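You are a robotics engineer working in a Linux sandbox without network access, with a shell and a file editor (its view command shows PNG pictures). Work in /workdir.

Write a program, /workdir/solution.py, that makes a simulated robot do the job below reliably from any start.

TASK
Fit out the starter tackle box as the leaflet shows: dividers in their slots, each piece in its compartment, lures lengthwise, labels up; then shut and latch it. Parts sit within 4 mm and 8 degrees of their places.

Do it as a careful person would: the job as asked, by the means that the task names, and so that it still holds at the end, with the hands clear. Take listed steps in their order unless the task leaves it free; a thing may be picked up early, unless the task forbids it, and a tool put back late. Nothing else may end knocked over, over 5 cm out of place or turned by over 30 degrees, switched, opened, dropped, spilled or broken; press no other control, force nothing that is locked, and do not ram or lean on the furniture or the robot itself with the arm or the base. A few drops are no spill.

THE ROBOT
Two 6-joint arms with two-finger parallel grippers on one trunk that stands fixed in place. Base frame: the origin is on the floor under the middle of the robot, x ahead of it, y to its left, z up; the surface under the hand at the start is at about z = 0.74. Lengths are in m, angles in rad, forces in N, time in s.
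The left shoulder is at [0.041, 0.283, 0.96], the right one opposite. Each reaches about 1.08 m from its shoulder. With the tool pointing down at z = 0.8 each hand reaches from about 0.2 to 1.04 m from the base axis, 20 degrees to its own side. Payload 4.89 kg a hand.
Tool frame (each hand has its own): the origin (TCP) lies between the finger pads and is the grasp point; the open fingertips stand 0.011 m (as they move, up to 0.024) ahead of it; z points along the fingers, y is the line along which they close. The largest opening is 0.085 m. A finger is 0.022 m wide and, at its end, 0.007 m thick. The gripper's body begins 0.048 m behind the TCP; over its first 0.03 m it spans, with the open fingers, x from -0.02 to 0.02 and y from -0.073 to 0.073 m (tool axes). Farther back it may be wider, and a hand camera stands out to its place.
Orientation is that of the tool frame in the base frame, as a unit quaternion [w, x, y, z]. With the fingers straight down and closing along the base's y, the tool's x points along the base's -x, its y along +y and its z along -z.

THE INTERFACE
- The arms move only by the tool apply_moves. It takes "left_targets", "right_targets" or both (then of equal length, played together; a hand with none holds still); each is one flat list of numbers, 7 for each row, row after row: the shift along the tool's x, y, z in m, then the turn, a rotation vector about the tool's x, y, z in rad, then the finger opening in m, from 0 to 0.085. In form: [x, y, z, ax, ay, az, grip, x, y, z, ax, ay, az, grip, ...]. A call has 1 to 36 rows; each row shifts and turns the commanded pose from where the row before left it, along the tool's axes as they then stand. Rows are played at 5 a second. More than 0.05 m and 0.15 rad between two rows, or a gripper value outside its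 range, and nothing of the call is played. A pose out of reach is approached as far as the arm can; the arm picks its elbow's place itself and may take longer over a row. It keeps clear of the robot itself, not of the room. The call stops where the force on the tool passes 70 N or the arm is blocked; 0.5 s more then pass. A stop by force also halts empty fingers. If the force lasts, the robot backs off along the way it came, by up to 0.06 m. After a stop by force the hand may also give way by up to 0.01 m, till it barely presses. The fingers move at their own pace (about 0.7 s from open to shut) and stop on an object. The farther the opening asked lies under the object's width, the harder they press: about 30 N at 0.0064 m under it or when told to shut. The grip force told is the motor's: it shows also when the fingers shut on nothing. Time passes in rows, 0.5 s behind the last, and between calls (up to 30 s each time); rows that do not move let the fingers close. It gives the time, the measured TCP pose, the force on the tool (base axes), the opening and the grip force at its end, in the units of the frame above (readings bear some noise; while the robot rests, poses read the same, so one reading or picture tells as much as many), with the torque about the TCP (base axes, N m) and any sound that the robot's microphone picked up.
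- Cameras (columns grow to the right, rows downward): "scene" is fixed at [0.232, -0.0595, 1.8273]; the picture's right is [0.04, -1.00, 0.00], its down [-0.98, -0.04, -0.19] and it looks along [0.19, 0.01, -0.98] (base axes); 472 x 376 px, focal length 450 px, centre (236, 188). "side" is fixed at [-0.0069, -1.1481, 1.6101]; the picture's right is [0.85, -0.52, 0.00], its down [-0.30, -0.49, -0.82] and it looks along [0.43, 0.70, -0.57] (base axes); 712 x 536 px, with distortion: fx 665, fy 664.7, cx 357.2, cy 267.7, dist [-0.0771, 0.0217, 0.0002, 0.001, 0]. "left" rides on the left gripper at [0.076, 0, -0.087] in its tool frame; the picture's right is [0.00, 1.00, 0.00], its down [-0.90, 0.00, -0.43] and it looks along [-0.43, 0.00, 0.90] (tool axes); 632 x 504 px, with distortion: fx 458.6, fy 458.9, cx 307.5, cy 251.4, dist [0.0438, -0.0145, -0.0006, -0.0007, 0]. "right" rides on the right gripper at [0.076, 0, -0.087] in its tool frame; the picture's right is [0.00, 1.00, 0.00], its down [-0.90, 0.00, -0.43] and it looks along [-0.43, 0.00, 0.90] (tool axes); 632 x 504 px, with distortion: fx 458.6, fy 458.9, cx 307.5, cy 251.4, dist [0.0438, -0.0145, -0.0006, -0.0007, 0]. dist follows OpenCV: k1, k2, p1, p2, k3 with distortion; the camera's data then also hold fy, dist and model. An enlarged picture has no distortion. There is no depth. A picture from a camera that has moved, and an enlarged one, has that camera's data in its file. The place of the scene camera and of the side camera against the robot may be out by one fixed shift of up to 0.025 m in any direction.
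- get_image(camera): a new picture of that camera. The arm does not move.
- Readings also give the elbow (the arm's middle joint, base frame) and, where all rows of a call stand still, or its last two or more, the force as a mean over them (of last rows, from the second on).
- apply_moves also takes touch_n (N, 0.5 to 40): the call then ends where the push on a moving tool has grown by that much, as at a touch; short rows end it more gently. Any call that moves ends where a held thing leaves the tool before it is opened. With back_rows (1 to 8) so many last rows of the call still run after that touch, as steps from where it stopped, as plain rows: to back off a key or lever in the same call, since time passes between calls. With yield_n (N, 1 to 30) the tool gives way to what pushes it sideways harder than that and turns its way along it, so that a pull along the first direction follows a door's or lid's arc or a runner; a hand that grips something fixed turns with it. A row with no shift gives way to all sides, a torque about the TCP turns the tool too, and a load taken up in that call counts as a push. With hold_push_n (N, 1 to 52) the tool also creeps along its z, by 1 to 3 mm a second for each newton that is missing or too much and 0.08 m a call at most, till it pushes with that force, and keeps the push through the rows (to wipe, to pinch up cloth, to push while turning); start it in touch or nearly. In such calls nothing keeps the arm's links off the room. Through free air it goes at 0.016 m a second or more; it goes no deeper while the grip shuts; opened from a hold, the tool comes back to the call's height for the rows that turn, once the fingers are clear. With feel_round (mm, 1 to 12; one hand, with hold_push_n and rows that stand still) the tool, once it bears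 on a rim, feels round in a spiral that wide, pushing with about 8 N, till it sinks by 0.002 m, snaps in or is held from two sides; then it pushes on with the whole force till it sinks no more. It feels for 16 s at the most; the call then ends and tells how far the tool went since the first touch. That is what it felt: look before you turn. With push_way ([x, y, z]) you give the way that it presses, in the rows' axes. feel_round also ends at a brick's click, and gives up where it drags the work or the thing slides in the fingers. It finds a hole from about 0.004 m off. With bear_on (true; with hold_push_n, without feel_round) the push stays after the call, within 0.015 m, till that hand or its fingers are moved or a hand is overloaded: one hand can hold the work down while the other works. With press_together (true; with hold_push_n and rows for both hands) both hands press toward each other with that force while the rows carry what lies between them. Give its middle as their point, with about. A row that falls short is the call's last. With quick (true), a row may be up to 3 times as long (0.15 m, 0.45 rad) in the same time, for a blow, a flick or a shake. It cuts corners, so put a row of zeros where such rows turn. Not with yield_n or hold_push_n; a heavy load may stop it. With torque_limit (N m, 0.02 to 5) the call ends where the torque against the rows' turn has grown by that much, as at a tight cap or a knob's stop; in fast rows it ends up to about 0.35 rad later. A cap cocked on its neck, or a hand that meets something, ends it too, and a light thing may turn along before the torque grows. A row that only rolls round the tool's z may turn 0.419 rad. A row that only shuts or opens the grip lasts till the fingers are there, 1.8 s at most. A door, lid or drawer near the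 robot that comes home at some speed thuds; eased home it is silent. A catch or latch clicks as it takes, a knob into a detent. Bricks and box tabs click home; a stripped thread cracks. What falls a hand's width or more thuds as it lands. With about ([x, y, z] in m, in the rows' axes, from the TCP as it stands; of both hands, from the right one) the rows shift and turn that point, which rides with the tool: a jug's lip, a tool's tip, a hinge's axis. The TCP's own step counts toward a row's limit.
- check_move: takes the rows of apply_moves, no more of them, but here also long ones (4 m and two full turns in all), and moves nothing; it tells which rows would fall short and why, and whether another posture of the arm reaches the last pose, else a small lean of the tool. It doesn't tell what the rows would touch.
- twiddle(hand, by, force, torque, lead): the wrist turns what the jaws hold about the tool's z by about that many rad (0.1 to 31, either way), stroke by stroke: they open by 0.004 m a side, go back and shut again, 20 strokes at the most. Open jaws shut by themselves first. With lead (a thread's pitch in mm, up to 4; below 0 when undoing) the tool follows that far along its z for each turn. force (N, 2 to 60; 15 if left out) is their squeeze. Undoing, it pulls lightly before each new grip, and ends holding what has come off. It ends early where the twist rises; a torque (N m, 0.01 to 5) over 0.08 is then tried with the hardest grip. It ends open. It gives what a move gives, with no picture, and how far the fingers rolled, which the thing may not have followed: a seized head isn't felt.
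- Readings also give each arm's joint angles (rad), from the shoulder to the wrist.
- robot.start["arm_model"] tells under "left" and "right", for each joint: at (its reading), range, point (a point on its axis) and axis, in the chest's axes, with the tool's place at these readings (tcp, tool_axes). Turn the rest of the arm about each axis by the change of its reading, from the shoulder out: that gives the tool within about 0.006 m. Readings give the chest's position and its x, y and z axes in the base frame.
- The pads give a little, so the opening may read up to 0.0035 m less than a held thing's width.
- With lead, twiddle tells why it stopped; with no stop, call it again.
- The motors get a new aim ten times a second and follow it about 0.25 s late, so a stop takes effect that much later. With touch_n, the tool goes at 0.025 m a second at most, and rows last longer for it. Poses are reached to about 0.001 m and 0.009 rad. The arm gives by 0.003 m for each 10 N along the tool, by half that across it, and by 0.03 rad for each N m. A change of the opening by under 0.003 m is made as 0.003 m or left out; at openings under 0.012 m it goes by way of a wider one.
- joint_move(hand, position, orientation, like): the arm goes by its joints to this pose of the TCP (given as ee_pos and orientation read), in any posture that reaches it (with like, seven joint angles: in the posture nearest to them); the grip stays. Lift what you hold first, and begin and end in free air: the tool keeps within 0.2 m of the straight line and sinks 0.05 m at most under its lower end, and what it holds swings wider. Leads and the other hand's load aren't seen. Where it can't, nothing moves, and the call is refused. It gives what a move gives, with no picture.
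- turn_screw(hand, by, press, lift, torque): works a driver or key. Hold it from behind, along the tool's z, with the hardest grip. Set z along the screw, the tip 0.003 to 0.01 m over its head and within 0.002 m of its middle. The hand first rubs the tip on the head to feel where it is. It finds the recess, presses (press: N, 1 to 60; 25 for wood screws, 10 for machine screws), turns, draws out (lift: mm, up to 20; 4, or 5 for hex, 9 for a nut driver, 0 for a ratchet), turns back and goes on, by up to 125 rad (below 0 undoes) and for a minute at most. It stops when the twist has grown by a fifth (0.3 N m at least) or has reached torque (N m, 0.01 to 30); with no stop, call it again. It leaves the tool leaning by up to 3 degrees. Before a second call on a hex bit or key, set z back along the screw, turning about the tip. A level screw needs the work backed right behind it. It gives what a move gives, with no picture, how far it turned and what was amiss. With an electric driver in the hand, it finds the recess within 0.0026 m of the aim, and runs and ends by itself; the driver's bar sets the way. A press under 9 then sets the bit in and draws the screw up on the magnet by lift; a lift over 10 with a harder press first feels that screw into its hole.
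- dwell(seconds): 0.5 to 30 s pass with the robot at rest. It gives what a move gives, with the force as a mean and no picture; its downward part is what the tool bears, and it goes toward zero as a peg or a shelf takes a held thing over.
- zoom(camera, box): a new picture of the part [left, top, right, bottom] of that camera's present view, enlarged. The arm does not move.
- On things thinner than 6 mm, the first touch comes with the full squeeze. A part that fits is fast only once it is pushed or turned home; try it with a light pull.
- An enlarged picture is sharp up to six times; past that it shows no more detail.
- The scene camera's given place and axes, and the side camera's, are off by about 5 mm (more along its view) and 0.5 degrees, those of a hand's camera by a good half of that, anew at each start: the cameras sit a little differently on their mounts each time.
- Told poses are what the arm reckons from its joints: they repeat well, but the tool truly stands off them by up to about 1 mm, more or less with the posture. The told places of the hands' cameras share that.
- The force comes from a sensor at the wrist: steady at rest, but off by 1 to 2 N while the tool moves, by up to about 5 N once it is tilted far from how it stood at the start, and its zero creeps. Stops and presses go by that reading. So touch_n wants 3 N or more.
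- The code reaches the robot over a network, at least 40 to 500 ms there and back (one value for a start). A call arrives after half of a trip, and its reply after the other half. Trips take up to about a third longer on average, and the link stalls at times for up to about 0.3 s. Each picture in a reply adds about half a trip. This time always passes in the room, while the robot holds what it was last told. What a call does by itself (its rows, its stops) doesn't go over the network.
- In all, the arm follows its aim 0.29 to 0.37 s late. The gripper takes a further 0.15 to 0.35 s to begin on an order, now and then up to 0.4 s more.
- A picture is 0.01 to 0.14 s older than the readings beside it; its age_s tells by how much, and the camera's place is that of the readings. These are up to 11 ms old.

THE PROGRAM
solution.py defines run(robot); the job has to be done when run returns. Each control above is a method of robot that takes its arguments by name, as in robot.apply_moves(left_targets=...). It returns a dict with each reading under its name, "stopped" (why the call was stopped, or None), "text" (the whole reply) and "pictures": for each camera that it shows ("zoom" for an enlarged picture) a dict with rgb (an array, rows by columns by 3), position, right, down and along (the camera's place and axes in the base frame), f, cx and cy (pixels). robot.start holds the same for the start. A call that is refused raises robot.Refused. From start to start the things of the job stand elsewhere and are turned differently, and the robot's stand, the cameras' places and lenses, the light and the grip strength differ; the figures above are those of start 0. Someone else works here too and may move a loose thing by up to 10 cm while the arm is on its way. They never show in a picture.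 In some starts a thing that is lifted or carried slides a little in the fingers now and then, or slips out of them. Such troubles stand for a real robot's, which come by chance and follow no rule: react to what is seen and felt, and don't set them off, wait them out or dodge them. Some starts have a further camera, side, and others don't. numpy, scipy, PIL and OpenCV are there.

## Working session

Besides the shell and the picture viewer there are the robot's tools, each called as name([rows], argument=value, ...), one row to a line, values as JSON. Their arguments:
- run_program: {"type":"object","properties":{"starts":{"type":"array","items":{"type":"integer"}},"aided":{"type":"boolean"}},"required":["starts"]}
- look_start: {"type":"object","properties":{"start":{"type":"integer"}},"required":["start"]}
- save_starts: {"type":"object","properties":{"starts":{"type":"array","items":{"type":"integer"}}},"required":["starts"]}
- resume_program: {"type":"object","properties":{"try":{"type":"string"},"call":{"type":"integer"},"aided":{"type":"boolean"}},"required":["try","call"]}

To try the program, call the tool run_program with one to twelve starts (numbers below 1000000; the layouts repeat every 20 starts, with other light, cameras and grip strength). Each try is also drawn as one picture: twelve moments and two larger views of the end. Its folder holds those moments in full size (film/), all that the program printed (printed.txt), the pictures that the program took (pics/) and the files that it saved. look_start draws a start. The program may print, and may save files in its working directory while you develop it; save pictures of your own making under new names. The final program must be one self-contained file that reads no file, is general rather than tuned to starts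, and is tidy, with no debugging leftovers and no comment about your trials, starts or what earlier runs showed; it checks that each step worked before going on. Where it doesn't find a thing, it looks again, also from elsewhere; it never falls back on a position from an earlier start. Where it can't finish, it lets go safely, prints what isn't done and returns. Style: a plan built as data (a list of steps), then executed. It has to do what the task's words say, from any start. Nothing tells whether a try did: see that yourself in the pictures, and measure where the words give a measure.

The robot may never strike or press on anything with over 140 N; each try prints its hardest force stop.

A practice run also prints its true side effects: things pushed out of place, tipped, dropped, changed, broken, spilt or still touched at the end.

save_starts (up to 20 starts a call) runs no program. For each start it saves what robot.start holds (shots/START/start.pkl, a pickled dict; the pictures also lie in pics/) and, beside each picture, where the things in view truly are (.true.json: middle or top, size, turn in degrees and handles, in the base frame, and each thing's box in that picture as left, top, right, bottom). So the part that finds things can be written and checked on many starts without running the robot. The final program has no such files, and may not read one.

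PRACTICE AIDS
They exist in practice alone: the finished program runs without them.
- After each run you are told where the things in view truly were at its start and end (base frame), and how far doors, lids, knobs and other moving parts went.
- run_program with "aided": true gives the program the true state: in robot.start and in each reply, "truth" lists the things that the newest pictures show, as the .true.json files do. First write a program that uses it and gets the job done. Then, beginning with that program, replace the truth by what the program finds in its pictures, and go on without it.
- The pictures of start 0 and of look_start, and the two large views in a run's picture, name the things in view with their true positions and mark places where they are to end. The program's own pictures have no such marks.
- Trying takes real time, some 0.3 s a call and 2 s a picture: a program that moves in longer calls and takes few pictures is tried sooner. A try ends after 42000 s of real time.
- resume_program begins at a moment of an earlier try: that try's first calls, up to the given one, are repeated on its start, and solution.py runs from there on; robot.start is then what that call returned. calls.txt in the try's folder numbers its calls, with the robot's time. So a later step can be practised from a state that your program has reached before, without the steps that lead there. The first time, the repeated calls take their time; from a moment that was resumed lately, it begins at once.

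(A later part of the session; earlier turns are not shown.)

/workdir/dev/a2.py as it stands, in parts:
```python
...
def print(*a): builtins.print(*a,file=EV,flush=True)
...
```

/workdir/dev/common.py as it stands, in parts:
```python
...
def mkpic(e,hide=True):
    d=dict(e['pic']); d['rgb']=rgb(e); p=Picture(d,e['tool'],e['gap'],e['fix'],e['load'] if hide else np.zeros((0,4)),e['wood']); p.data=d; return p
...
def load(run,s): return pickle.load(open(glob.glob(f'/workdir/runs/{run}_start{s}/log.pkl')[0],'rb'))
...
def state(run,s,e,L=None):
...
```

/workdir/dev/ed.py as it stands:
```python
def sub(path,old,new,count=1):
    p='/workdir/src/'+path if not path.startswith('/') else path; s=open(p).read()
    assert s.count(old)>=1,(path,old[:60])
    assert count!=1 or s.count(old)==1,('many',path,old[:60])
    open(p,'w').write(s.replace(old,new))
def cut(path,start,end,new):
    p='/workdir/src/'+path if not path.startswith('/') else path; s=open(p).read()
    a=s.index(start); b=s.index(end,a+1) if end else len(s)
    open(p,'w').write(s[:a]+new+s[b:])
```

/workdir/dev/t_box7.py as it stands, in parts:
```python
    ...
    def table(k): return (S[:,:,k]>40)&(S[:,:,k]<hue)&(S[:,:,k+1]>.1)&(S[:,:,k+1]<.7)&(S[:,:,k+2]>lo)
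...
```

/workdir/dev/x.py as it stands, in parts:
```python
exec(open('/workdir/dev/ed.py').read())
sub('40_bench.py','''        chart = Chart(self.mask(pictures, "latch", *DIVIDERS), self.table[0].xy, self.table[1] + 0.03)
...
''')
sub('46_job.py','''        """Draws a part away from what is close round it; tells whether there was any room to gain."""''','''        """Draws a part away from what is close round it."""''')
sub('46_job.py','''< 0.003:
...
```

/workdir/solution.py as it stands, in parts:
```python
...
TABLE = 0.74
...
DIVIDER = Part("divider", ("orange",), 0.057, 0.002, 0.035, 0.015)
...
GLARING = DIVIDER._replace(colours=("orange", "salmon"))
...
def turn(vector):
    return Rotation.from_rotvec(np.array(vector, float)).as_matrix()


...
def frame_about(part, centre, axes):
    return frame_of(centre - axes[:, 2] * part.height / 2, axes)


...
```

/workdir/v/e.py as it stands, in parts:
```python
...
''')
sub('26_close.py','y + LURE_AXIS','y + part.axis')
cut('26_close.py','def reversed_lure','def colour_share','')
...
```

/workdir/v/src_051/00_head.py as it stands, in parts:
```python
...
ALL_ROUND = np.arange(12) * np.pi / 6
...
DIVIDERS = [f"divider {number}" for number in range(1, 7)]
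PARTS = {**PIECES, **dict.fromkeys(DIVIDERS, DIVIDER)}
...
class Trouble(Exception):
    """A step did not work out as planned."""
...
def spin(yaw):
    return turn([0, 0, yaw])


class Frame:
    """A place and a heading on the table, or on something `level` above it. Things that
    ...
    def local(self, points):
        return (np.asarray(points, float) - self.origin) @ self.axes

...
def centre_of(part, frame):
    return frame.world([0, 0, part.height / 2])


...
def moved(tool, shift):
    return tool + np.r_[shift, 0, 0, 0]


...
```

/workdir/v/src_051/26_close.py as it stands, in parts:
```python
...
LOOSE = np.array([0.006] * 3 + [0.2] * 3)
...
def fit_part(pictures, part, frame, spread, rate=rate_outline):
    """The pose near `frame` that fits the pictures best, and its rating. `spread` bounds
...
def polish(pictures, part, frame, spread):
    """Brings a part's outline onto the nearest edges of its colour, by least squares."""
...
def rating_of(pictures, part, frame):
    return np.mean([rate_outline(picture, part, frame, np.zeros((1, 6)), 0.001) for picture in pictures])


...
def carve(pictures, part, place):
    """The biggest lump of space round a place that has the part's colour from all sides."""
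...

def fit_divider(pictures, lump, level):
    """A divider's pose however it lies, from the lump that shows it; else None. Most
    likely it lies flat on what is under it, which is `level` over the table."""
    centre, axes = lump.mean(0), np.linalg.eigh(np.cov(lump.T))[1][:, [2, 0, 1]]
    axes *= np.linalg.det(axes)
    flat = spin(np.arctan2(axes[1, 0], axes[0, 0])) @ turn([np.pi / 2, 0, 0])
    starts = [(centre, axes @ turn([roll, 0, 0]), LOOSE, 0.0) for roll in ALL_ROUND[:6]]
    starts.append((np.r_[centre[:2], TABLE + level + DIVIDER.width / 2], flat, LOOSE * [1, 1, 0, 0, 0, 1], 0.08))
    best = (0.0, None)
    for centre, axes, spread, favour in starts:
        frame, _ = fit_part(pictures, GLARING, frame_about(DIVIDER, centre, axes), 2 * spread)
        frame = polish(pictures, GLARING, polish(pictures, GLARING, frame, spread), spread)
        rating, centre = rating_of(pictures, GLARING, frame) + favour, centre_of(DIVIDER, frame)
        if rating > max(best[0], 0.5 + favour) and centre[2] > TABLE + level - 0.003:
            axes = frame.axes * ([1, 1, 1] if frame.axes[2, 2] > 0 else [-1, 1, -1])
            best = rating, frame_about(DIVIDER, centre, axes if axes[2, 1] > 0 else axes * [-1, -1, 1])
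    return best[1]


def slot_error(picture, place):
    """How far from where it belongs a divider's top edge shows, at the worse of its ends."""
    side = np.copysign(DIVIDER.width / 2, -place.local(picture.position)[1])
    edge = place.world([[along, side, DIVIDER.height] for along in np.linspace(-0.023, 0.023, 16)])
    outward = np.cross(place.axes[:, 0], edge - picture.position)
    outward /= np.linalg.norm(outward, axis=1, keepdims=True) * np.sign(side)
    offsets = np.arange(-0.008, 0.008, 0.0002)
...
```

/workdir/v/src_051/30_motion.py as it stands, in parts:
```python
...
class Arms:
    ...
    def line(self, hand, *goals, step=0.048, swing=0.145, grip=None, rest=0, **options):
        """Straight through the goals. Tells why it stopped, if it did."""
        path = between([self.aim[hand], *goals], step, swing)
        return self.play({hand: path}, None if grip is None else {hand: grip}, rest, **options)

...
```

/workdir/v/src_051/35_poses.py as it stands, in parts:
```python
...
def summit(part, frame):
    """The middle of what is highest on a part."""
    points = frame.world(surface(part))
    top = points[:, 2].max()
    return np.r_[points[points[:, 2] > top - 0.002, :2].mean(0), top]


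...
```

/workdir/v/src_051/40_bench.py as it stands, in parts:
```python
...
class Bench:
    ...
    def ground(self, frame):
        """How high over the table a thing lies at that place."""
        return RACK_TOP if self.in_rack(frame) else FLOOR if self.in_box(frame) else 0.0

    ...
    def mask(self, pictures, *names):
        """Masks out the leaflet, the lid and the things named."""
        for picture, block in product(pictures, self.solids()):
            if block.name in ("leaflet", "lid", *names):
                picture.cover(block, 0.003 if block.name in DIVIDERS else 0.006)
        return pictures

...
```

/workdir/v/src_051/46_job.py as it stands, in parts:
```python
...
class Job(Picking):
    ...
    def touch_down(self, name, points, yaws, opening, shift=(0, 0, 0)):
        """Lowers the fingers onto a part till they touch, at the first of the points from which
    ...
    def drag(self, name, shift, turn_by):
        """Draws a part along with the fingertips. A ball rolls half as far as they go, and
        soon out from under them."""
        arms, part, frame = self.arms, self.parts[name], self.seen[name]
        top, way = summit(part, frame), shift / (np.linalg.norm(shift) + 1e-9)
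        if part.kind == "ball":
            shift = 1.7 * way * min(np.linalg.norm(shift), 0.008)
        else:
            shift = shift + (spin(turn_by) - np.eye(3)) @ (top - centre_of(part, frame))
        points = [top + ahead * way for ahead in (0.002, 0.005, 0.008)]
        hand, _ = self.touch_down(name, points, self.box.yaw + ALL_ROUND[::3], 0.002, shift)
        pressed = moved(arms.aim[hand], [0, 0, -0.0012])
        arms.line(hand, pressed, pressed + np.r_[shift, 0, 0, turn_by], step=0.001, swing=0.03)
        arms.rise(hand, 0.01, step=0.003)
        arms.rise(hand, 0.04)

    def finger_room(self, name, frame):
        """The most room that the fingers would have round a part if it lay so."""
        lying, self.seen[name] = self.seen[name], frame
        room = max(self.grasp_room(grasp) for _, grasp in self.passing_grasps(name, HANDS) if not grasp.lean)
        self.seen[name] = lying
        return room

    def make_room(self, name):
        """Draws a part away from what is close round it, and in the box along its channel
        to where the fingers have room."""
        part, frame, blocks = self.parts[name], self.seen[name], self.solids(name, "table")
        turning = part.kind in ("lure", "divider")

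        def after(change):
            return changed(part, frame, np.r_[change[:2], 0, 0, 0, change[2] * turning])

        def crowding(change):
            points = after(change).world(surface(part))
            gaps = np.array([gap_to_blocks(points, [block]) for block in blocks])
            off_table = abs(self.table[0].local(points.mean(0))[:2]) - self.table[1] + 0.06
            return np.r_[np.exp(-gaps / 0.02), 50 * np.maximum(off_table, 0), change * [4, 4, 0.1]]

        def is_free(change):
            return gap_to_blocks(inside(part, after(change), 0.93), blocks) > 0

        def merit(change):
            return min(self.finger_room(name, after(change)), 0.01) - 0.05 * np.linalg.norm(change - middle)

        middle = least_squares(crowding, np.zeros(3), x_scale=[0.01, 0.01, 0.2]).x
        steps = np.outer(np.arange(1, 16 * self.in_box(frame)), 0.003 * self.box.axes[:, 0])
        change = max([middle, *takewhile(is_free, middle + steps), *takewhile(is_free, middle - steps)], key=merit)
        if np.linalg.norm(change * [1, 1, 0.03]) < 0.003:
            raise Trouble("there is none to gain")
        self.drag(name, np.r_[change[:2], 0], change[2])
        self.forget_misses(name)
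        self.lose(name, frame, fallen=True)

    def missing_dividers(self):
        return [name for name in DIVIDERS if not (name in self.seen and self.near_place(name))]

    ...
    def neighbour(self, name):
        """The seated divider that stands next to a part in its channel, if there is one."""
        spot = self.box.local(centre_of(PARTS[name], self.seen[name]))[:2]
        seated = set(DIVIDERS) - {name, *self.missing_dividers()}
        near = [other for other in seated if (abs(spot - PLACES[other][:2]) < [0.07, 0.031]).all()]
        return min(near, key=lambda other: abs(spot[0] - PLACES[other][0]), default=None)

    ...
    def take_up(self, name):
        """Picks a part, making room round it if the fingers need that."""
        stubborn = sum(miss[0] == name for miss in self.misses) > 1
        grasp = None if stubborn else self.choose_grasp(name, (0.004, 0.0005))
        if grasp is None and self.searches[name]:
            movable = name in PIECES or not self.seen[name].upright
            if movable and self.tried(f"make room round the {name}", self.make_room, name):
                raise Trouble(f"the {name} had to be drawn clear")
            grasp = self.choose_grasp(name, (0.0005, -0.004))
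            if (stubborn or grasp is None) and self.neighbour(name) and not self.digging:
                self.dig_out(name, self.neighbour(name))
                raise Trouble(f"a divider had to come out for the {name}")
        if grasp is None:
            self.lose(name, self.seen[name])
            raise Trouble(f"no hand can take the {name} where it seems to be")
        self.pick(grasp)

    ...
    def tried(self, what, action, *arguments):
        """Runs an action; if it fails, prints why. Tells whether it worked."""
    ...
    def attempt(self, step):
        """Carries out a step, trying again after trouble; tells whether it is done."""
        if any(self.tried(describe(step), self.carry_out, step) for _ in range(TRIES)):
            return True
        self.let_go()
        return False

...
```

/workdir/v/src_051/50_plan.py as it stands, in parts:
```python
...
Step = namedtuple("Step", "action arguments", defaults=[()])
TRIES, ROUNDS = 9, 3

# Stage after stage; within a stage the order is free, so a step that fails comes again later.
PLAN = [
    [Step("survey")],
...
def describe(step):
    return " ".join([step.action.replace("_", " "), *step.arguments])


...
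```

```bash
cd /workdir && cat src/35_poses.py && cat dev/a2.py && cat dev/judge.py && cat dev/endpics.py
```

```text
# ---------------------------------------------------------------- where the hands go

Fork = namedtuple("Fork", "hand side flip low high")
Grasp = namedtuple("Grasp", "name hand turn lean way fork lid", defaults=[0, None, LID_OPEN])
Load = namedtuple("Load", "shape frame tool")

HOVER = 0.07
MEETINGS = np.array([[0.52, 0.0, 1.06], [0.50, 0.0, 1.18]])
LEANS = (0, 0.15, -0.15, 0.35, -0.35)
PARK = {hand: pose(np.array([0.40, -0.47, 1.10]) * mirror(hand), 0) for hand in HANDS}
# Views of the table: x, y for the left hand, y for the right hand, and lean.
SURVEY = ((0.44, 0.36, -0.40, 0.33), (0.60, 0.36, -0.40, 0.15),
          (0.62, 0.24, -0.30, -0.2), (0.60, 0.12, -0.17, 0.15), (0.44, 0.12, -0.17, 0.33))
SURVEY_HEIGHT = 1.20
# How far the wrist may lean toward the latch and toward the hinge while it guides the lid.
FORK_LEANS = ((-0.78, 0.3), (-0.78, 0.0), (-0.65, 0.0), (-0.65, -0.15), (-0.5, -0.15),
              (-0.4, -0.3), (-0.2, 0.0), (0.0, 0.0))


def tip_height(part, lean=0.0):
    """How far over a part's foot the fingertips hold it."""
    height = part.height - part.depth
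    return max(height, 0.002 + 0.011 * abs(lean)) if part.kind == "lure" else height


def open_width(part):
    return part.width + {"divider": 0.016, "lure": 0.022, "plate": 0.009}.get(part.kind, 0.016)


def shut_width(part):
    return 0.004 if part.width > 0.012 else 0.0


def release_width(part):
    """Tins drop straightest from fingers that open wide; beside a lure there is no room."""
    return part.width + {"tin": 0.025, "ball": 0.007, "lure": 0.0022}.get(part.kind, 0.012)


def ways_to_hold(part, frame):
    """The shapes by which a part can be picked, each with its frame, the best first. A part
    that has fallen over is picked like an upright one of another shape."""
    def stand_in(kind, axes, remedy, depth=part.depth):
        length, width, height = abs(axes.T @ frame.axes) @ [part.length, part.width, part.height]
        shape = part._replace(kind=kind, length=length, width=width, height=height, depth=depth, remedy=remedy)
        return shape, frame_about(shape, centre_of(part, frame), axes)

    def pinch(along, width):
        shape = part._replace(kind="pinch", width=width, hold=0.0, remedy=SET_ASIDE)
        return shape, frame_about(shape, frame.world([along, part.axis, part.height / 2]), spin(frame.yaw))

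    x, y, z = frame.axes.T
    if part.kind == "lure":
        pinches = [pinch(part.length / 2 - 0.014, 0.021), pinch(0.0, 0.034), pinch(-0.02, 0.034)]
        return [(part, frame)] * frame.upright + pinches
    if part.kind == "divider" and y[2] > 0.5:
        return [stand_in("plate", np.c_[z, x, y], HAND_OVER, 0.005),
                stand_in("plate", np.c_[x, -z, y], SET_ASIDE, 0.005)]
    if part.kind == "divider" and frame.upright:
        return [(part, frame), stand_in("divider", frame.axes, SET_ASIDE, 0.005)]
    if part.kind != "tin" or frame.upright:
        return [(part, frame)]
    if abs(z[2]) < 0.7:
        return [stand_in("wheel", np.c_[y, z, x], HAND_OVER, depth) for depth in (0.012, 0.0055)]
    return [stand_in("tin", frame.axes, SET_ASIDE) if z[2] > 0 else stand_in("tin", np.c_[-x, y, -z], HAND_OVER)]


def grasp_turns(part):
    return ALL_ROUND if part.kind in ("tin", "ball") else (0, np.pi)


def grasp_pose(part, frame, turn_by, lean):
    """The tool pose that holds a part, turned against it by `turn_by` and leaning along its x."""
    axes = frame.axes @ tool_axes(pose([0, 0, 0], turn_by, lean * unit(turn_by)))
    return backed(pose_of(frame.world([part.hold, 0, tip_height(part, lean)]), axes), finger_tip(part.width))


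def place_turns(part, turn_by, lean):
    """The turns against its place with which a part can be put there. Beside a lure the
    fingers must not lean toward the ribs."""
    if part.kind == "lure":
        toward_head = lean * np.cos(turn_by)
        return [turn_by] if (toward_head * part.hold >= 0 if part.hold else abs(lean) < 0.17) else []
    return {"tin": ALL_ROUND, "ball": (-np.pi / 2, np.pi / 2), "divider": (0, np.pi)}[part.kind]


def drop_height(part, lean):
    """How far over the box's floor the fingers have to let a part go."""
    return RIM + 0.0015 + 0.011 * abs(lean) - FLOOR - tip_height(part) if part.kind == "tin" else 0.0


def load_shape(part, frame, tool):
    """Balls in the tool frame that cover a held part."""
    half = np.array([part.length, part.width, part.height]) / 2
    radius = {"tin": 0.012, "divider": 0.0065}.get(part.kind, half[2])
    reach = np.maximum(half - 0.7 * radius, 0) * [1, 1, part.kind == "divider"]
    points = half * UP + list(product(*(np.unique(np.linspace(-1, 1, count) * size)
                                        for count, size in zip((7, 3, 4), reach))))
    return np.c_[(frame.world(points) - tool[:3]) @ tool_axes(tool), np.full(len(points), radius)]


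def carried(tool, start, end):
    """The tool pose that takes what the tool holds from one frame to another."""
    return pose_of(end.world(start.local(tool[:3])), end.axes @ start.axes.T @ tool_axes(tool))


def stacked(tool, *rises):
    return np.array([moved(tool, [0, 0, rise]) for rise in rises])


def meeting_frames(part, taker, point):
    """Poses in mid-air in which a part's top is turned toward the hand that takes it over."""
    side = -mirror(taker)[1] * np.pi / 2
    for tilt, way, yaw in product((0.6, 0.8, 1.0, 1.5), (0, 0.4, -0.4, 0.7, -0.7), ALL_ROUND):
        axes = tool_axes(pose([0, 0, 0], yaw, tilt * unit(side + way))) * [-1, 1, -1]
        yield frame_about(part, point, axes)


def fingertip_pose(point, yaw, lean):
    """The pose in which the lowest edge of the shut fingers is at a point's height."""
    return backed(pose(point + [0, 0, 0.011 * abs(lean)], yaw, lean * unit(yaw)), finger_tip(0))


def summit(part, frame):
    """The middle of what is highest on a part."""
    points = frame.world(surface(part))
    top = points[:, 2].max()
    return np.r_[points[points[:, 2] > top - 0.002, :2].mean(0), top]


def footprint(name):
    return np.array([PARTS[name].length, PARTS[name].width]) / 2


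def part_block(name, frame):
    half = footprint(name)
    return upright_block(name, frame, [*-half, 0], [*half, PARTS[name].height])


def fork_track(box, fork, angles):
    """Poses and openings that keep a tab of the lid loosely between the fingers. The
    opening changes in jerks, so it stays the same while the lid comes home."""
    poses, openings = [], []
    for angle in angles:
        lean = np.clip(angle - np.pi / 2, fork.low, fork.high)
        slant, widest = (min(abs(value - np.pi / 2 - lean), 1.0) for value in (angle, angle * (angle > 0.35)))
        openings.append(max(0.016, 0.014 * np.tan(widest) + 0.003 / np.cos(widest) + 0.004))
        tab = lid_point(angle, fork.side * TAB_U, TAB_LENGTH - 0.005 / np.cos(slant) - 0.004 * np.sin(slant))
        tool = pose(box.world(tab), box.yaw + fork.flip * np.pi, lean * unit(box.yaw + np.pi / 2))
        poses.append(backed(tool, finger_tip(openings[-1]) - 0.007))
    poses = np.array(poses)
    poses[:, 5] = unwound(fork.hand, poses[0])[5]
    return poses, np.array(openings)


def flap_track(box, hand, u, quarter):
    """Poses in which the shut fingers roll the latch's flap from open to upright."""
    angles = np.radians(np.arange(10, 91, 5))
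    cos, sin = np.cos(angles), np.sin(angles)
    outmost = np.maximum(0.032 * cos + 0.0015 * sin, 0.029 * cos + 0.0075 * sin)
    heights = np.minimum(LATCH_HINGE[1] + 0.032 * sin - 0.0135, 0.034) + finger_tip(0)
    poses = np.array([pose(box.world([u, LATCH_HINGE[0] - out - 0.0125, z]), box.yaw + quarter * np.pi / 2)
                      for out, z in zip(outmost, heights)])
    poses[:, 5] = unwound(hand, poses[0])[5]
    return poses


def backing_pose(box, hand, flip):
    """The open fingers stand behind the box's back wall."""
    point = box.world([0, BOX_HALF[1] + 0.012, 0.022 + finger_tip(0.07)])
    return unwound(hand, pose(point, box.yaw + np.pi / 2 + flip * np.pi))




import pickle, traceback, inspect, builtins
EV=open('events.txt','w')
def print(*a): builtins.print(*a,file=EV,flush=True)
np.set_printoptions(precision=1,suppress=True,linewidth=170)
def named(truth):
    out={}; k=1; c=0
    for t in truth:
        n=t['name']
        if n=='divider': n=f'divider {k}'; k+=1
        elif n=='crankbait': n=('green crankbait','purple crankbait')[c]; c+=1
        elif n.endswith('tackle box'): n='box'
        elif 'sinker' in n: n='sinker'
        out[n]=t
    return out
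def tframe(t): return Frame(*t['centre'][:2],np.radians(t['yaw']))
LOG=[]; Plain=Job
class Job(Plain):
    tag=''; truth={}
    def __init__(self,robot):
        job=self
        class R:
            def __getattr__(s,n): return getattr(robot,n)
            def apply_moves(s,**k):
                r=robot.apply_moves(**k)
                if r['stopped'] and 'as was asked' not in r['stopped']: print('  %.0f STOP'%r['time'],r['stopped'][:110])
                for l in r['text'].split('\n'):
                    if 'heard' in l: print('  %.0f'%r['time'],l)
                return r
            def get_image(s,**k):
                r=robot.get_image(**k); job.rawpic=r['pictures'][k['camera']]; job.raw=r.get('truth',[]); job.truth=named(job.raw); return r
        super().__init__(R())
    def now(self): return '  %.0f'%self.arms.reading['time']
    def picture(self,hand):
        p=super().picture(hand); d=dict(self.rawpic); st=[f.function for f in inspect.stack()[1:6] if f.function not in('view','<listcomp>','views_of')]
        d['rgb']=cv2.imencode('.jpg',d['rgb'][...,::-1],[cv2.IMWRITE_JPEG_QUALITY,95,cv2.IMWRITE_JPEG_SAMPLING_FACTOR,cv2.IMWRITE_JPEG_SAMPLING_FACTOR_444])[1]
        LOG.append(dict(name=st[0],by=st[1],part=self.tag,hand=hand,pic=d,truth=self.raw,tool=p.tool,gap=self.arms.gap(hand),fix=self.fix[hand],load=self.arms.load[hand],wood=self.wood[hand],seen={n:(f.origin,f.axes) for n,f in self.seen.items()},time=self.arms.reading['time'],lid=self.lid,rack=self.rack and (*self.rack.xy,self.rack.yaw),box=self.box and (*self.box.xy,self.box.yaw)))
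        return p
    def attempt(self,step):
        self.tag=step.arguments[0] if step.arguments else step.action; print('%.0f >'%self.arms.reading['time'],describe(step))
        ok=super().attempt(step)
        if 'box' in self.truth and self.tag in PIECES and self.tag in self.truth:
            B=tframe(self.truth['box']); t=self.truth[self.tag]; print('  RESULT',self.tag,(B.local(t['centre'])[:2]-PLACES[self.tag][:2])*1e3,'yaw %.0f tilt %.0f'%(np.degrees(wrap(np.radians(t['yaw'])-B.yaw)),t['tilt']),'boxerr',B.local(self.box.origin)[:2]*1e3)
        if step.action=='take_stock' and self.box: print('  seen',len(self.seen),'rack',self.rack and self.rack.xy*1e3,'bar',self.bar and self.bar.xy*1e3)
        pickle.dump(dict(table=self.table and (self.table[0].xy,self.table[1]),leaflet=self.leaflet and (*self.leaflet.xy,self.leaflet.yaw)),open('room.pkl','wb'))
        return ok
    def carry_out(self,step):
        try: super().carry_out(step)
        except Trouble: raise
        except Exception: print('  Error',traceback.format_exc()[-600:]); raise
    def hand_over(self):
        print(self.now(),'hand over'); super().hand_over(); self.picture(self.grasp.hand); self.inhand()
    def see_held_divider(self,frame):
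        f=super().see_held_divider(frame); t=min([t for t in self.raw if t['name']=='divider'],key=lambda t:np.linalg.norm(t['centre']-frame.origin))
        print('  held: before',(centre_of(DIVIDER,frame)-t['centre'])@frame.axes*1e3,'after',(centre_of(DIVIDER,f)-t['centre'])@frame.axes*1e3,'turn',np.degrees(Rotation.from_matrix(frame.axes.T@f.axes).as_rotvec())); return f
    def inhand(self):
        g=self.grasp; tool=self.arms.measured(g.hand); c=[t for t in self.raw if np.linalg.norm(t['centre']-tool[:3])<.06]
        if c: print('  inhand',(c[0]['centre']-tool[:3])@tool_axes(tool)*1e3,'tilt',c[0]['tilt'],'tool %.0f'%np.degrees(np.hypot(*tool[3:5])))
    def examine_all_round(self,name,frame):
        ok=super().examine_all_round(name,frame); D=[t for t in self.raw if t['name']=='divider'] if name in DIVIDERS else [self.truth[name]] if name in self.truth else []
        if ok and D:
            f=self.seen[name]; c=centre_of(PARTS[name],f); t=min(D,key=lambda t:np.linalg.norm(t['centre']-c)); e=(c-t['centre'])*1e3
            print(self.now(),'ALLERR' if np.linalg.norm(e)>4 else 'all',name,e,'tilt %.0f true %.0f'%(np.degrees(np.arccos(f.axes[2,2])),t['tilt']),'box',self.box.local(c)*1e3,self.ways(name)[0][0].kind)
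        else: print(self.now(),'MISS all',name,'at',self.box.local(frame.origin)*1e3,'true',[(self.box.local(t['centre'])*1e3,t['tilt']) for t in D if name in PIECES])
        return ok
    def pick(self,g):
        print(self.now(),'pick',g.hand,self.ways(g.name)[g.way][0].kind,g.way,'lean',g.lean,g.fork and round(np.degrees(g.lid)) or '','room %.1f'%(self.grasp_room(g)*1e3)); super().pick(g)
    def lift_free(self,g,shape,unloaded):
        ok=super().lift_free(g,shape,unloaded); print(self.now(),'lift',g.name,ok,'%.1f N'%(self.arms.weigh(g.hand)-unloaded)); return ok
    def drag(self,name,shift,turn_by):
        print(self.now(),'drag',name,shift@self.box.axes*1e3,'%.0f'%np.degrees(turn_by)); super().drag(name,shift,turn_by)
    def set_aside(self):
        print(self.now(),'set aside'); super().set_aside()
    def locate(self,name,pictures,frame,reach):
        ok=super().locate(name,pictures,frame,reach)
        if not ok: print(self.now(),'MISS',name,len(pictures))
        elif name in PIECES and name in self.truth:
            e=(self.seen[name].xy-self.truth[name]['centre'][:2])*1e3
            if np.linalg.norm(e)>2.5: print(self.now(),'LOCERR',name,e,len(pictures))
        return ok
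    def follow_box(self,picture,reach=.005):
        old=self.box; ok=super().follow_box(picture,reach); d=np.linalg.norm(old.xy-self.box.xy)
        if not ok or d>.002: print(self.now(),'BOX',ok,'%.1f'%(d*1e3),inspect.stack()[1].function)
        return ok
    def touch_down(self,*a):
        r=super().touch_down(*a); print(self.now(),'touch %.1f'%(r[1]*1e3)); return r
_se=slot_error
def slot_error(p,f):
    e=_se(p,f)
    if e>.001: print('  slot error %.1f'%(e*1e3))
    return e
_run=run
def run(robot):
    try: _run(robot)
    except Exception: print(traceback.format_exc()); builtins.print('CRASH')
    pickle.dump(LOG,open('log.pkl','wb'))
# lines: start; then x y z yaw for box, 6 dividers, spool, popper, shot tin, jar, bobber, green, purple, sinker, hook tin (mm, deg)
import sys,numpy as np
g={}; exec(''.join(open('/workdir/src/'+f).read() for f in sorted(__import__('os').listdir('/workdir/src')) if f.endswith('.py')),g); P=g['PLACES']
N=['leader spool','popper','split shot tin','bead jar','bobber','green crankbait','purple crankbait','sinker','hook tin']; Z=[753,753,754,758,760,752,752,757,754]
for l in sys.stdin:
    if not l.strip(): continue
    v=[float(x) for x in l.replace(';',' ').split()]; s=int(v[0]); A=np.array(v[1:]).reshape(16,4)
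    D=np.array([P['divider %d'%i][:2] for i in range(1,7)])*1e3
    def loc(a,p): c,sn=np.cos(a),np.sin(a); return (p-A[0,:2])@np.array([[c,-sn],[sn,c]])
    def de(a): L=loc(a,A[1:7,:2]); return np.linalg.norm(D[:,None]-L[None],axis=2).min(1)
    a=min(np.radians(A[0,3]+np.linspace(-.5,.5,21)),key=lambda a:(de(a)**2).sum())
    E={n:np.linalg.norm(loc(a,A[7+i,:2])-np.array(P[n][:2])*1e3) for i,n in enumerate(N)}
    w=lambda x:abs((x+90)%180-90)
    print(s,'dividers max %.1f mm %d deg z %s |'%(de(a).max(),w(A[1:7,3]-A[0,3]).max(),set(A[1:7,2].astype(int).tolist())),'pieces',' '.join('%s %.1f'%(n[:6],e) for n,e in sorted(E.items(),key=lambda x:-x[1])[:3]),'| lures %d deg'%w(A[[8,12,13],3]-A[0,3]).max(),'dz %d'%abs(A[7:,2]-Z).max())
# montage: for each start, the last hand picture (latch check), cropped round the box
import sys,glob,cv2,numpy as np
T=[]
for d in sorted(glob.glob('/workdir/runs/%s_start*'%sys.argv[1])):
    f=sorted(glob.glob(d+'/pics/*.png'),key=lambda p:int(p.split('/')[-1].split('_')[0]))[-1]
    im=cv2.imread(f); im=cv2.resize(im,(474,378),interpolation=cv2.INTER_AREA); cv2.putText(im,d[-3:],(6,24),0,.8,(0,255,255),2); T.append(im)
while len(T)%3: T.append(T[0]*0)
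cv2.imwrite('/tmp/end.png',np.vstack([np.hstack(T[i:i+3]) for i in range(0,len(T),3)]))
```

```bash
cd /workdir && for d in runs/051_start* runs/050_start*; do echo $d $(tail -1 $d/calls.txt | cut -c1-80) $(ls $d/pics | wc -l); done; ls runs/050_start320; grep -n "drag\|make room\|had to" runs/051_start281/events.txt | head -50
```

```text
runs/051_start281 1356 4014.7 s get_image 968
runs/051_start286 1414 3948.1 s apply_moves 1176
runs/051_start290 2948 8054.1 s get_image 2802
runs/051_start295 756 1896.9 s apply_moves 376
runs/050_start320 495 850.0 s apply_moves 236
runs/050_start321 569 1088.2 s apply_moves 270
runs/050_start322 534 1180.0 s apply_moves 256
runs/050_start323 466 1307.0 s apply_moves 278
runs/050_start324 492 1042.4 s apply_moves 234
runs/050_start325 522 998.4 s apply_moves 244
calls.txt
film
film.png
pics
printed.txt
solution.py
26:  315 drag divider 1 [13.3 -0.1  0. ] 1
28:stow divider 1: the divider 1 had to be drawn clear
30:make room round the divider 1: there is none to gain
54:  660 drag divider 2 [-27.9  -0.2   0. ] 7
56:stow divider 2: the divider 2 had to be drawn clear
71:  904 drag divider 3 [20.  -6.1  0. ] 1
72:make room round the divider 3: no fingertip can get onto the divider 3
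76:  983 drag divider 3 [16.8 -5.6  0. ] 1
77:make room round the divider 3: no fingertip can get onto the divider 3
84:  1067 drag divider 3 [13.7 -5.6  0. ] 1
86:stow divider 3: the divider 3 had to be drawn clear
88:  1119 drag divider 3 [19.4 -6.2  0. ] 1
89:make room round the divider 3: no fingertip can get onto the divider 3
148:  2850 drag divider 4 [-18.    1.6   0. ] 9
150:stow divider 4: the divider 4 had to be drawn clear
205:  3674 drag divider 6 [19.6 -4.9  0. ] 3
206:make room round the divider 6: no fingertip can get onto the divider 6
212:  3757 drag divider 6 [14.6  6.8  0. ] 0
229:stow divider 6: a divider had to come out for the divider 6
```

```bash
cd /workdir && python - <<'EOF'
exec(open('dev/ed.py').read())
# drag: turn first, then shift
sub('46_job.py','''        """Draws a part along with the fingertips. A ball rolls half as far as they go, and
        soon out from under them."""
        arms, part, frame = self.arms, self.parts[name], self.seen[name]
        top, way = summit(part, frame), shift / (np.linalg.norm(shift) + 1e-9)
        if part.kind == "ball":
            shift = 1.7 * way * min(np.linalg.norm(shift), 0.008)
        else:
            shift = shift + (spin(turn_by) - np.eye(3)) @ (top - centre_of(part, frame))
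        points = [top + ahead * way for ahead in (0.002, 0.005, 0.008)]
        hand, _ = self.touch_down(name, points, self.box.yaw + ALL_ROUND[::3], 0.002, shift)
        pressed = moved(arms.aim[hand], [0, 0, -0.0012])
        arms.line(hand, pressed, pressed + np.r_[shift, 0, 0, turn_by], step=0.001, swing=0.03)
''','''        """Turns a part with the fingertips and draws it along. A ball rolls half as far as
        they go, and soon out from under them."""
        arms, part, frame = self.arms, self.parts[name], self.seen[name]
        top, way = summit(part, frame), shift / (np.linalg.norm(shift) + 1e-9)
        swing = (spin(turn_by) - np.eye(3)) @ (top - centre_of(part, frame))
        if part.kind == "ball":
            shift = 1.7 * way * min(np.linalg.norm(shift), 0.008)
        points = [top + ahead * way for ahead in (0.002, 0.005, 0.008)]
        hand, _ = self.touch_down(name, points, self.box.yaw + ALL_ROUND[::3], 0.002, swing + shift)
        pressed = moved(arms.aim[hand], [0, 0, -0.0012])
        turned = pressed + np.r_[swing, 0, 0, turn_by]
        arms.line(hand, pressed, turned, moved(turned, shift), step=0.001, swing=0.03)
''')
sub('46_job.py','''        if np.linalg.norm(change * [1, 1, 0.03]) < 0.003:
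            raise Trouble("there is none to gain")
''','''        hemmed_in = name in DIVIDERS and self.neighbour(name) and self.finger_room(name, after(change)) < 0.0005
        if hemmed_in or np.linalg.norm(change * [1, 1, 0.03]) < 0.003:
            raise Trouble("there is none to gain")
''')
sub('46_job.py','''        """The seated divider that stands next to a part in its channel, if there is one."""
        spot = self.box.local(centre_of(PARTS[name], self.seen[name]))[:2]
        seated = set(DIVIDERS) - {name, *self.missing_dividers()}
''','''        """The seated divider next to a part in its channel, if there is one and no other is out."""
        spot = self.box.local(centre_of(PARTS[name], self.seen[name]))[:2]
        seated = set() if self.digging else set(DIVIDERS) - {name, *self.missing_dividers()}
''')
sub('46_job.py','''            if (stubborn or grasp is None) and self.neighbour(name) and not self.digging:
''','''            if (stubborn or grasp is None or name in DIVIDERS) and self.neighbour(name):
''')
sub('46_job.py','''        """Carries out a step, trying again after trouble; tells whether it is done."""
        if any(self.tried(describe(step), self.carry_out, step) for _ in range(TRIES)):
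            return True
''','''        """Carries out a step, trying again after trouble; tells whether it is done."""
        for _ in range(TRIES):
            if self.arms.reading["time"] < PATIENCE and self.tried(describe(step), self.carry_out, step):
                return True
''')
sub('50_plan.py','''TRIES, ROUNDS = 9, 3
''','''TRIES, ROUNDS = 9, 3
# No step is begun after this many seconds.
PATIENCE = 9000
''')
EOF
cat dev/t_flat.py; sed -n 1,60p dev/common.py; grep -n "all divider\|ALLERR" runs/051_start*/events.txt | awk '{print}' | cut -c1-150 | head -70
```

```text
exec(open('/workdir/dev/common.py').read())
L=load('047',274); e=[x for x in L if x['part']=='divider 5'][0]; job=state('047',274,e,L); n='divider 5'; job.fallen.add(n); job.searches[n]=1
def flat(u,v,yaw): return frame_about(DIVIDER,job.box.world([u,v,FLOOR+.001]),spin(job.box.yaw+yaw)@turn([np.pi/2,0,0]))
if __name__=='__main__':
  for u in (-.078,-.067,-.06,-.05,-.04,-.02,0):
    job.seen[n]=flat(u,-.061,0); t0=time.time()
    R=[(job.grasp_room(g),g) for _,g in job.passing_grasps(n,set(HANDS))]
    print(u,[ '%.1f'%(1e3*max(r for r,g in R if g.way==w)) for w in (0,1)],'%.2f s'%(time.time()-t0),(g:=job.choose_grasp(n,(.0005,-.004))) and (g[1:5],job.opening(g)))
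import sys,time; sys.path.insert(0,'/workdir')
import tools; exec(tools.src())
np.set_printoptions(precision=2,suppress=True,linewidth=170)
def named(truth):
    out={}; k=0; c=0
    for t in truth:
        n=t['name']
        if n=='divider': n=f'divider {k}'; k+=1
        elif n=='crankbait': n=('green crankbait','purple crankbait')[c]; c+=1
        elif 'box' in n: n='box'
        elif 'sinker' in n: n='sinker'
        out[n]=t
    return out
def tframe(t): return Frame(*t['centre'][:2],np.radians(t['yaw']))
def surveys():
    for run in ('008','012'):
        for s,L in tools.logs(run).items():
            yield s,[Picture(e['pic'],e['tool'],e['gap']) for e in L if e['name']=='survey'],named(L[0]['truth'])
def named(truth):
    out={}; k=1; c=0
    for t in truth:
        n=t['name']
        if n=='divider': n=f'divider {k}'; k+=1
        elif n=='crankbait': n=('green crankbait','purple crankbait')[c]; c+=1
        elif n.endswith('tackle box'): n='box'
        elif 'sinker' in n: n='sinker'
        out[n]=t
    return out
def rgb(e):
    r=e['pic']['rgb']; return r if r.ndim==3 else cv2.imdecode(r,1)[...,::-1].copy()
def mkpic(e,hide=True):
    d=dict(e['pic']); d['rgb']=rgb(e); p=Picture(d,e['tool'],e['gap'],e['fix'],e['load'] if hide else np.zeros((0,4)),e['wood']); p.data=d; return p
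import glob,pickle
def load(run,s): return pickle.load(open(glob.glob(f'/workdir/runs/{run}_start{s}/log.pkl')[0],'rb'))
def starts(run): return sorted(int(f.split('start')[1].split('/')[0]) for f in glob.glob(f'/workdir/runs/{run}_start*/log.pkl'))
def relog(run,s):
    L=load(run,s)
    for hand in HANDS:
        E=[e for e in L if e['hand']==hand]; S=[e for e in E if e['name'] in('views_of_table','survey_pictures')][:5 if run!='020' else 4]
        w=np.median([mkpic({**e,'wood':None}).table for e in S],0)
        for e in E: e['wood']=w
    return L
def fake(run,s,e,L):
    """a Job in the state of log entry e"""
    class R: start=tools.start(0)
    job=Job(R()); room=pickle.load(open(glob.glob(f'/workdir/runs/{run}_start{s}/room.pkl')[0],'rb'))
    job.table=(Frame(*room['table'][0],0),room['table'][1]); job.leaflet=Frame(*room['leaflet']); job.box=Frame(*e['box'])
    T={}
    for x in L:
        if x['time']<=e['time'] and len([t for t in x['truth'] if t['name']=='divider'])==6: T.update(named(x['truth']))
    T0=named(L[0]['truth']); job.rack=Frame(*np.mean([T0[n]['centre'][:2] for n in DIVIDERS],0),np.radians(T0['divider 1']['yaw']))
    for n in PARTS:
        t=T[n]; job.seen[n]=Frame(*t['centre'][:2],np.radians(t['yaw'])+np.pi/2*(n in DIVIDERS),t['foot_top_z'][0]-TABLE)
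    for h in HANDS: job.arms.aim[h]=PARK[h].copy()
    job.arms.aim[e['hand']]=e['tool'].copy()
    return job
def state(run,s,e,L=None):
    class R: start=tools.start(0)
    job=Job(R()); room=pickle.load(open(glob.glob(f'/workdir/runs/{run}_start{s}/room.pkl')[0],'rb'))
    job.table=(Frame(*room['table'][0],0),room['table'][1]); job.leaflet=Frame(*room['leaflet']); job.box=Frame(*e['box'])
runs/051_start281/events.txt:12:  142 MISS all divider 1 at [-54.6  60.3   4. ] true []
runs/051_start281/events.txt:13:  186 all divider 1 [-0.4  0.5  2.3] tilt 89 true 90 box [-75.9  61.4  16.3] plate
runs/051_start281/events.txt:17:  250 all divider 1 [-0.2 -0.1  0. ] tilt 90 true 90 box [-77.2  61.6   5. ] plate
runs/051_start281/events.txt:25:  315 all divider 1 [ 0.1 -0.9  0. ] tilt 90 true 90 box [-89.9  61.1   5. ] plate
runs/051_start281/events.txt:29:  373 all divider 1 [-0.  -1.1  0. ] tilt 90 true 90 box [-79.1  61.3   5. ] plate
runs/051_start281/events.txt:34:  441 all divider 1 [-0.5  0.1  1.7] tilt 89 true 90 box [-76.1  62.    6.7] plate
runs/051_start281/events.txt:39:  512 all divider 1 [-0.1 -0.2  0. ] tilt 90 true 90 box [-287.4  -94.7    1. ] plate
runs/051_start281/events.txt:53:  660 all divider 2 [-0.2 -0.2  1.8] tilt 88 true 90 box [70.4 61.9  6.8] plate
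runs/051_start281/events.txt:57:  725 all divider 2 [ 0.2 -0.4  0. ] tilt 90 true 90 box [43.6 60.6  5. ] plate
runs/051_start281/events.txt:70:  904 ALLERR divider 3 [ 2.7 -0.4  3. ] tilt 87 true 90 box [-79.1  66.9  19. ] plate
runs/051_start281/events.txt:75:  983 ALLERR divider 3 [ 5.  -0.5  3.9] tilt 88 true 90 box [-77.4  66.6  19.9] plate
runs/051_start281/events.txt:83:  1067 ALLERR divider 3 [8.1 0.4 6.1] tilt 88 true 90 box [-74.   67.5  22.1] plate
runs/051_start281/events.txt:87:  1119 ALLERR divider 3 [ 3.5 -0.1  3.7] tilt 87 true 90 box [-78.2  66.9  19.7] plate
runs/051_start281/events.txt:93:  1198 MISS all divider 3 at [-81.9  48.6   4. ] true []
runs/051_start281/events.txt:94:  1245 MISS all divider 3 at [-71.7  74.1   4. ] true []
runs/051_start281/events.txt:95:  1281 MISS all divider 3 at [-88.4  61.4   4. ] true []
runs/051_start281/events.txt:96:  1317 MISS all divider 3 at [-95.5  53.5   4. ] true []
runs/051_start281/events.txt:97:  1377 MISS all divider 3 at [-78.   72.1   4. ] true []
runs/051_start281/events.txt:98:  1416 MISS all divider 3 at [-79.3  63.3   4. ] true []
runs/051_start281/events.txt:99:  1453 MISS all divider 3 at [-89.1  55.8   4. ] true []
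runs/051_start281/events.txt:100:  1500 MISS all divider 3 at [ 12.6 205.7   0. ] true []
runs/051_start281/events.txt:101:  1525 MISS all divider 3 at [-51.1 341.3   0. ] true []
runs/051_start281/events.txt:102:  1554 MISS all divider 3 at [-39.4 315.5   0. ] true []
runs/051_start281/events.txt:104:  1589 MISS all divider 3 at [-81.6  48.9   4. ] true []
runs/051_start281/events.txt:105:  1636 MISS all divider 3 at [-94.5  62.2   4. ] true []
runs/051_start281/events.txt:106:  1673 MISS all divider 3 at [-93.3  71.4   4. ] true []
runs/051_start281/events.txt:107:  1712 MISS all divider 3 at [-71.4  77.4   4. ] true []
runs/051_start281/events.txt:108:  1773 MISS all divider 3 at [-87.   76.2   4. ] true []
runs/051_start281/events.txt:109:  1810 MISS all divider 3 at [-87.8  67.4   4. ] true []
runs/051_start281/events.txt:110:  1847 MISS all divider 3 at [-89.3  55.6   4. ] true []
runs/051_start281/events.txt:111:  1892 MISS all divider 3 at [  9.4 205.9   0. ] true []
runs/051_start281/events.txt:112:  1907 MISS all divider 3 at [ -7.4 238.4   0. ] true []
runs/051_start281/events.txt:113:  1941 MISS all divider 3 at [-51.3 341.1   0. ] true []
runs/051_start281/events.txt:115:  1974 MISS all divider 3 at [-81.7  49.2   4. ] true []
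runs/051_start281/events.txt:116:  2021 MISS all divider 3 at [-95.   59.2   4. ] true []
runs/051_start281/events.txt:117:  2058 MISS all divider 3 at [-74.9  74.9   4. ] true []
runs/051_start281/events.txt:118:  2092 MISS all divider 3 at [-96.1  50.5   4. ] true []
runs/051_start281/events.txt:119:  2149 MISS all divider 3 at [-88.7  58.6   4. ] true []
runs/051_start281/events.txt:120:  2184 MISS all divider 3 at [-75.2  72.    4. ] true []
runs/051_start281/events.txt:121:  2217 MISS all divider 3 at [-90.1  49.7   4. ] true []
runs/051_start281/events.txt:122:  2254 MISS all divider 3 at [  9.8 208.9   0. ] true []
runs/051_start281/events.txt:123:  2279 MISS all divider 3 at [-48.7 337.8   0. ] true []
runs/051_start281/events.txt:124:  2300 MISS all divider 3 at [ -4.5 238.    0. ] true []
runs/051_start281/events.txt:126:  2331 MISS all divider 3 at [-81.7  49.    4. ] true []
runs/051_start281/events.txt:127:  2373 MISS all divider 3 at [-96.3  71.3   4. ] true []
runs/051_start281/events.txt:128:  2406 MISS all divider 3 at [-73.8  59.8   4. ] true []
runs/051_start281/events.txt:129:  2439 MISS all divider 3 at [-71.4  77.5   4. ] true []
runs/051_start281/events.txt:130:  2498 MISS all divider 3 at [-81.8  66.6   4. ] true []
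runs/051_start281/events.txt:131:  2533 MISS all divider 3 at [-80.8  75.8   4. ] true []
runs/051_start281/events.txt:132:  2568 MISS all divider 3 at [-89.4  55.5   4. ] true []
runs/051_start281/events.txt:133:  2605 MISS all divider 3 at [  9.7 208.8   0. ] true []
runs/051_start281/events.txt:134:  2618 MISS all divider 3 at [  7.9 218.1   0. ] true []
runs/051_start281/events.txt:135:  2634 MISS all divider 3 at [-25.9 283.1   0. ] true []
runs/051_start281/events.txt:144:  2727 MISS all divider 4 at [-20.4  33.9   4. ] true []
runs/051_start281/events.txt:145:  2775 MISS all divider 4 at [-100.4   64.2    4. ] true []
runs/051_start281/events.txt:146:  2814 MISS all divider 4 at [-99.1  73.2   4. ] true []
runs/051_start281/events.txt:147:  2850 all divider 4 [-0.4 -0.4  2.2] tilt 88 true 90 box [22.6 58.6  7.2] plate
runs/051_start281/events.txt:151:  2919 all divider 4 [-0.1 -0.2  0. ] tilt 90 true 90 box [ 4.9 60.   5. ] plate
runs/051_start281/events.txt:160:  3044 all divider 4 [ 0.2 -0.1 -0.6] tilt 1 true 0 box [-327.9  -79.    17.4] divider
runs/051_start281/events.txt:175:  3205 all divider 5 [0.2 0.1 0. ] tilt 90 true 90 box [  9.  -63.3   5. ] plate
runs/051_start281/events.txt:185:  3339 all divider 5 [-0.4  0.1  1. ] tilt 16 true 165 box [-19.4 -62.1  50. ] divider
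runs/051_start281/events.txt:189:  3403 all divider 5 [ 0.3 -1.  -1. ] tilt 1 true 180 box [-331.2  -75.1   17. ] divider
runs/051_start281/events.txt:201:  3557 MISS all divider 6 at [-34.2  63.2   4. ] true []
runs/051_start281/events.txt:202:  3603 MISS all divider 6 at [-98.5  67.9   4. ] true []
runs/051_start281/events.txt:203:  3640 MISS all divider 6 at [-76.4  74.    4. ] true []
runs/051_start281/events.txt:204:  3674 all divider 6 [ 2.4 -0.4  1.3] tilt 83 true 90 box [-80.   66.   17.3] plate
runs/051_start281/events.txt:211:  3757 all divider 1 [-0.2  0.1 -1. ] tilt 1 true 1 box [-331.   -73.5   17. ] divider
runs/051_start281/events.txt:215:  3795 all divider 6 [0.1 0.  0. ] tilt 90 true 90 box [-8.9 58.8  5. ] plate
runs/051_start281/events.txt:222:  3891 all divider 6 [ 0.1 -0.1 -1. ] tilt 0 true 180 box [-223.1 -150.2   17. ] divider
runs/051_start286/events.txt:12:  124 all divider 1 [-0.6  0.1  0. ] tilt 90 true 90 box [-73.1  55.5   5. ] plate
```

```bash
cd /workdir && python - <<'EOF'
exec(open('dev/ed.py').read())
cut('26_close.py','def fit_divider','def slot_error','''def fit_divider(pictures, lump, level):
    """A divider's pose however it lies, from the lump that shows it; else None. Most
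    likely it lies flat on what is under it, which is `level` over the table."""
    def flat(centre, axes):
        axes = spin(np.arctan2(axes[1, 0], axes[0, 0])) @ turn([np.pi / 2, 0, 0])
        return frame_about(DIVIDER, np.r_[centre[:2], TABLE + level + DIVIDER.width / 2], axes)

    centre, axes = lump.mean(0), np.linalg.eigh(np.cov(lump.T))[1][:, [2, 0, 1]]
    axes *= np.linalg.det(axes)
    starts = [(frame_about(DIVIDER, centre, axes @ turn([roll, 0, 0])), LOOSE, 0.0) for roll in ALL_ROUND[:6]]
    starts.append((flat(centre, axes), LOOSE * [1, 1, 0, 0, 0, 1], 0.08))
    best = (0.0, None)
    for start, spread, favour in starts:
        frame, _ = fit_part(pictures, GLARING, start, 2 * spread)
        frame = polish(pictures, GLARING, polish(pictures, GLARING, frame, spread), spread)
        rating, centre = rating_of(pictures, GLARING, frame) + favour, centre_of(DIVIDER, frame)
        if rating > max(best[0], 0.5 + favour) and centre[2] > TABLE + level - 0.003:
            axes = frame.axes * ([1, 1, 1] if frame.axes[2, 2] > 0 else [-1, 1, -1])
            axes = axes if axes[2, 1] > 0 else axes * [-1, -1, 1]
            nearly_flat = axes[2, 1] > 0.995 and centre[2] < TABLE + level + 0.005
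            best = rating, flat(centre, axes) if nearly_flat else frame_about(DIVIDER, centre, axes)
    return best[1]


''')
EOF
cat src/*.py > solution.py && python dev/lint.py; python -c "
import ast;ast.parse(open('/workdir/solution.py').read())"; cat dev/t_smoke.py | head -30; grep -n "CRASH\|Error" runs/051*/events.txt | head
```

```text
unused []
no attr set()
long [] lines 2675
exec(open('/workdir/dev/drops.py').read())
cv2.setNumThreads(1); half=int(sys.argv[1])
for k,(run,s,n,E,t,L) in enumerate(drops(['029'])):
    if k%2!=half: continue
    job=state(run,s,E[0],L); job.seen.pop(n,None); P=job.mask([mkpic(e) for e in E]); c=np.array(t['centre']); job.fallen.add(n)
    for p in P: p.hides=job.hidden
    job.parts[n],f=fit_fallen(P,PIECES[n],Frame(*c[:2],0),job.solids("leaflet","lid","latch"),job.ground)
    if f is None: print(s,n,'not found'); continue
    job.seen[n]=f; t0=time.time(); msg=[]
    job.drag=lambda name,shift,tb: msg.append('drag %s %.0f'%(np.round(shift[:2]@job.box.axes[:2,:2]*1e3),np.degrees(tb)))
    def pick(g):
        sh=job.ways(n)[g.way][0]; msg.append('%s %s way %d lean %s lid %.0f room %.1f'%(g.hand,sh.kind,g.way,g.lean,np.degrees(g.lid),job.grasp_room(g)*1e3))
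        job.take_load(g,Load(sh,f,job.over(g,0))); job.arms.load[g.hand]=NO_LOAD
        if sh.remedy==HAND_OVER: job.arms.reading={**job.arms.reading,g.hand+'_finger_gap':sh.width}; job.arms.grip[g.hand]=sh.width-.008; job.lose(n,f); msg.append('meeting' if job.choose_meeting() else 'NO MEETING')
    job.pick=pick
    try: msg.append('in place') if job.near_place(n) else job.take_up(n)
    except Trouble as e: msg.append(str(e)[-18:])
    print(s,n[:6],t['tilt'],np.round(job.box.local(c)*1e3),msg,'%.0fs'%(time.time()-t0),flush=True)
```

```bash
cd /workdir && cat > /tmp/t_fd.py <<'EOF'
exec(open('/workdir/dev/common.py').read())
cv2.setNumThreads(1)
L=load('051',281)
G=[];cur=[]
for e in L:
    if e['name']=='examine_all_round': cur.append(e)
    else:
        if len(cur)>=4: G+= [cur[i:i+4] for i in range(0,len(cur)-3,4)]
        cur=[]
for E in G[:9]:
    job=state('051',281,E[0],L); n=E[0]['part']; job.seen.pop(n,None)
    D=[t for t in E[-1]['truth'] if t['name']=='divider' and t['tilt']>60 and t['tilt']<120]
    if not D: continue
    t=D[0]; P=[mkpic(e) for e in E]
    for p in P: p.hides=job.hidden
    fr=Frame(*t['centre'][:2],0); fr=Frame(*fr.xy,0,job.ground(fr))
    lump=carve(job.mask(P,'latch',*DIVIDERS),GLARING,fr)
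    f=len(lump)>100 and fit_divider(P,lump,job.ground(Frame(*lump.mean(0)[:2],0)))
    print(int(E[0]['time']),n,f and (centre_of(DIVIDER,f)-t['centre'])*1e3,f and f.axes[2],job.box.local(t['centre'])*1e3)
EOF
OMP_NUM_THREADS=1 timeout 500 python /tmp/t_fd.py
```

```text
124 divider 1 None None [-75.4   60.72  14.  ]
168 divider 1 [-0.49  0.51  2.37] [-0.31  0.95  0.02] [-75.54  60.84  14.  ]
232 divider 1 [0.   0.68 0.  ] [0. 1. 0.] [-76.95  61.67   5.  ]
298 divider 1 [ 0.14 -0.61  0.  ] [0. 1. 0.] [-89.93  62.01   5.  ]
356 divider 1 [ 0.   -1.02  0.  ] [0. 1. 0.] [-79.01  62.35   5.  ]
423 divider 1 [-0.21 -0.45  0.  ] [0. 1. 0.] [-75.58  61.83   5.  ]
495 divider 1 [-0.08 -0.24  0.  ] [0. 1. 0.] [-287.27  -94.47    1.  ]
641 divider 2 [-0.05 -0.18  0.  ] [0. 1. 0.] [70.6  62.04  5.  ]
705 divider 2 [ 0.32 -0.16  0.  ] [0. 1. 0.] [43.43 61.01  5.  ]
```

```bash
cd /workdir && cat src/*.py > solution.py && cp -r src v/src_052
```

```text
(no output)
```

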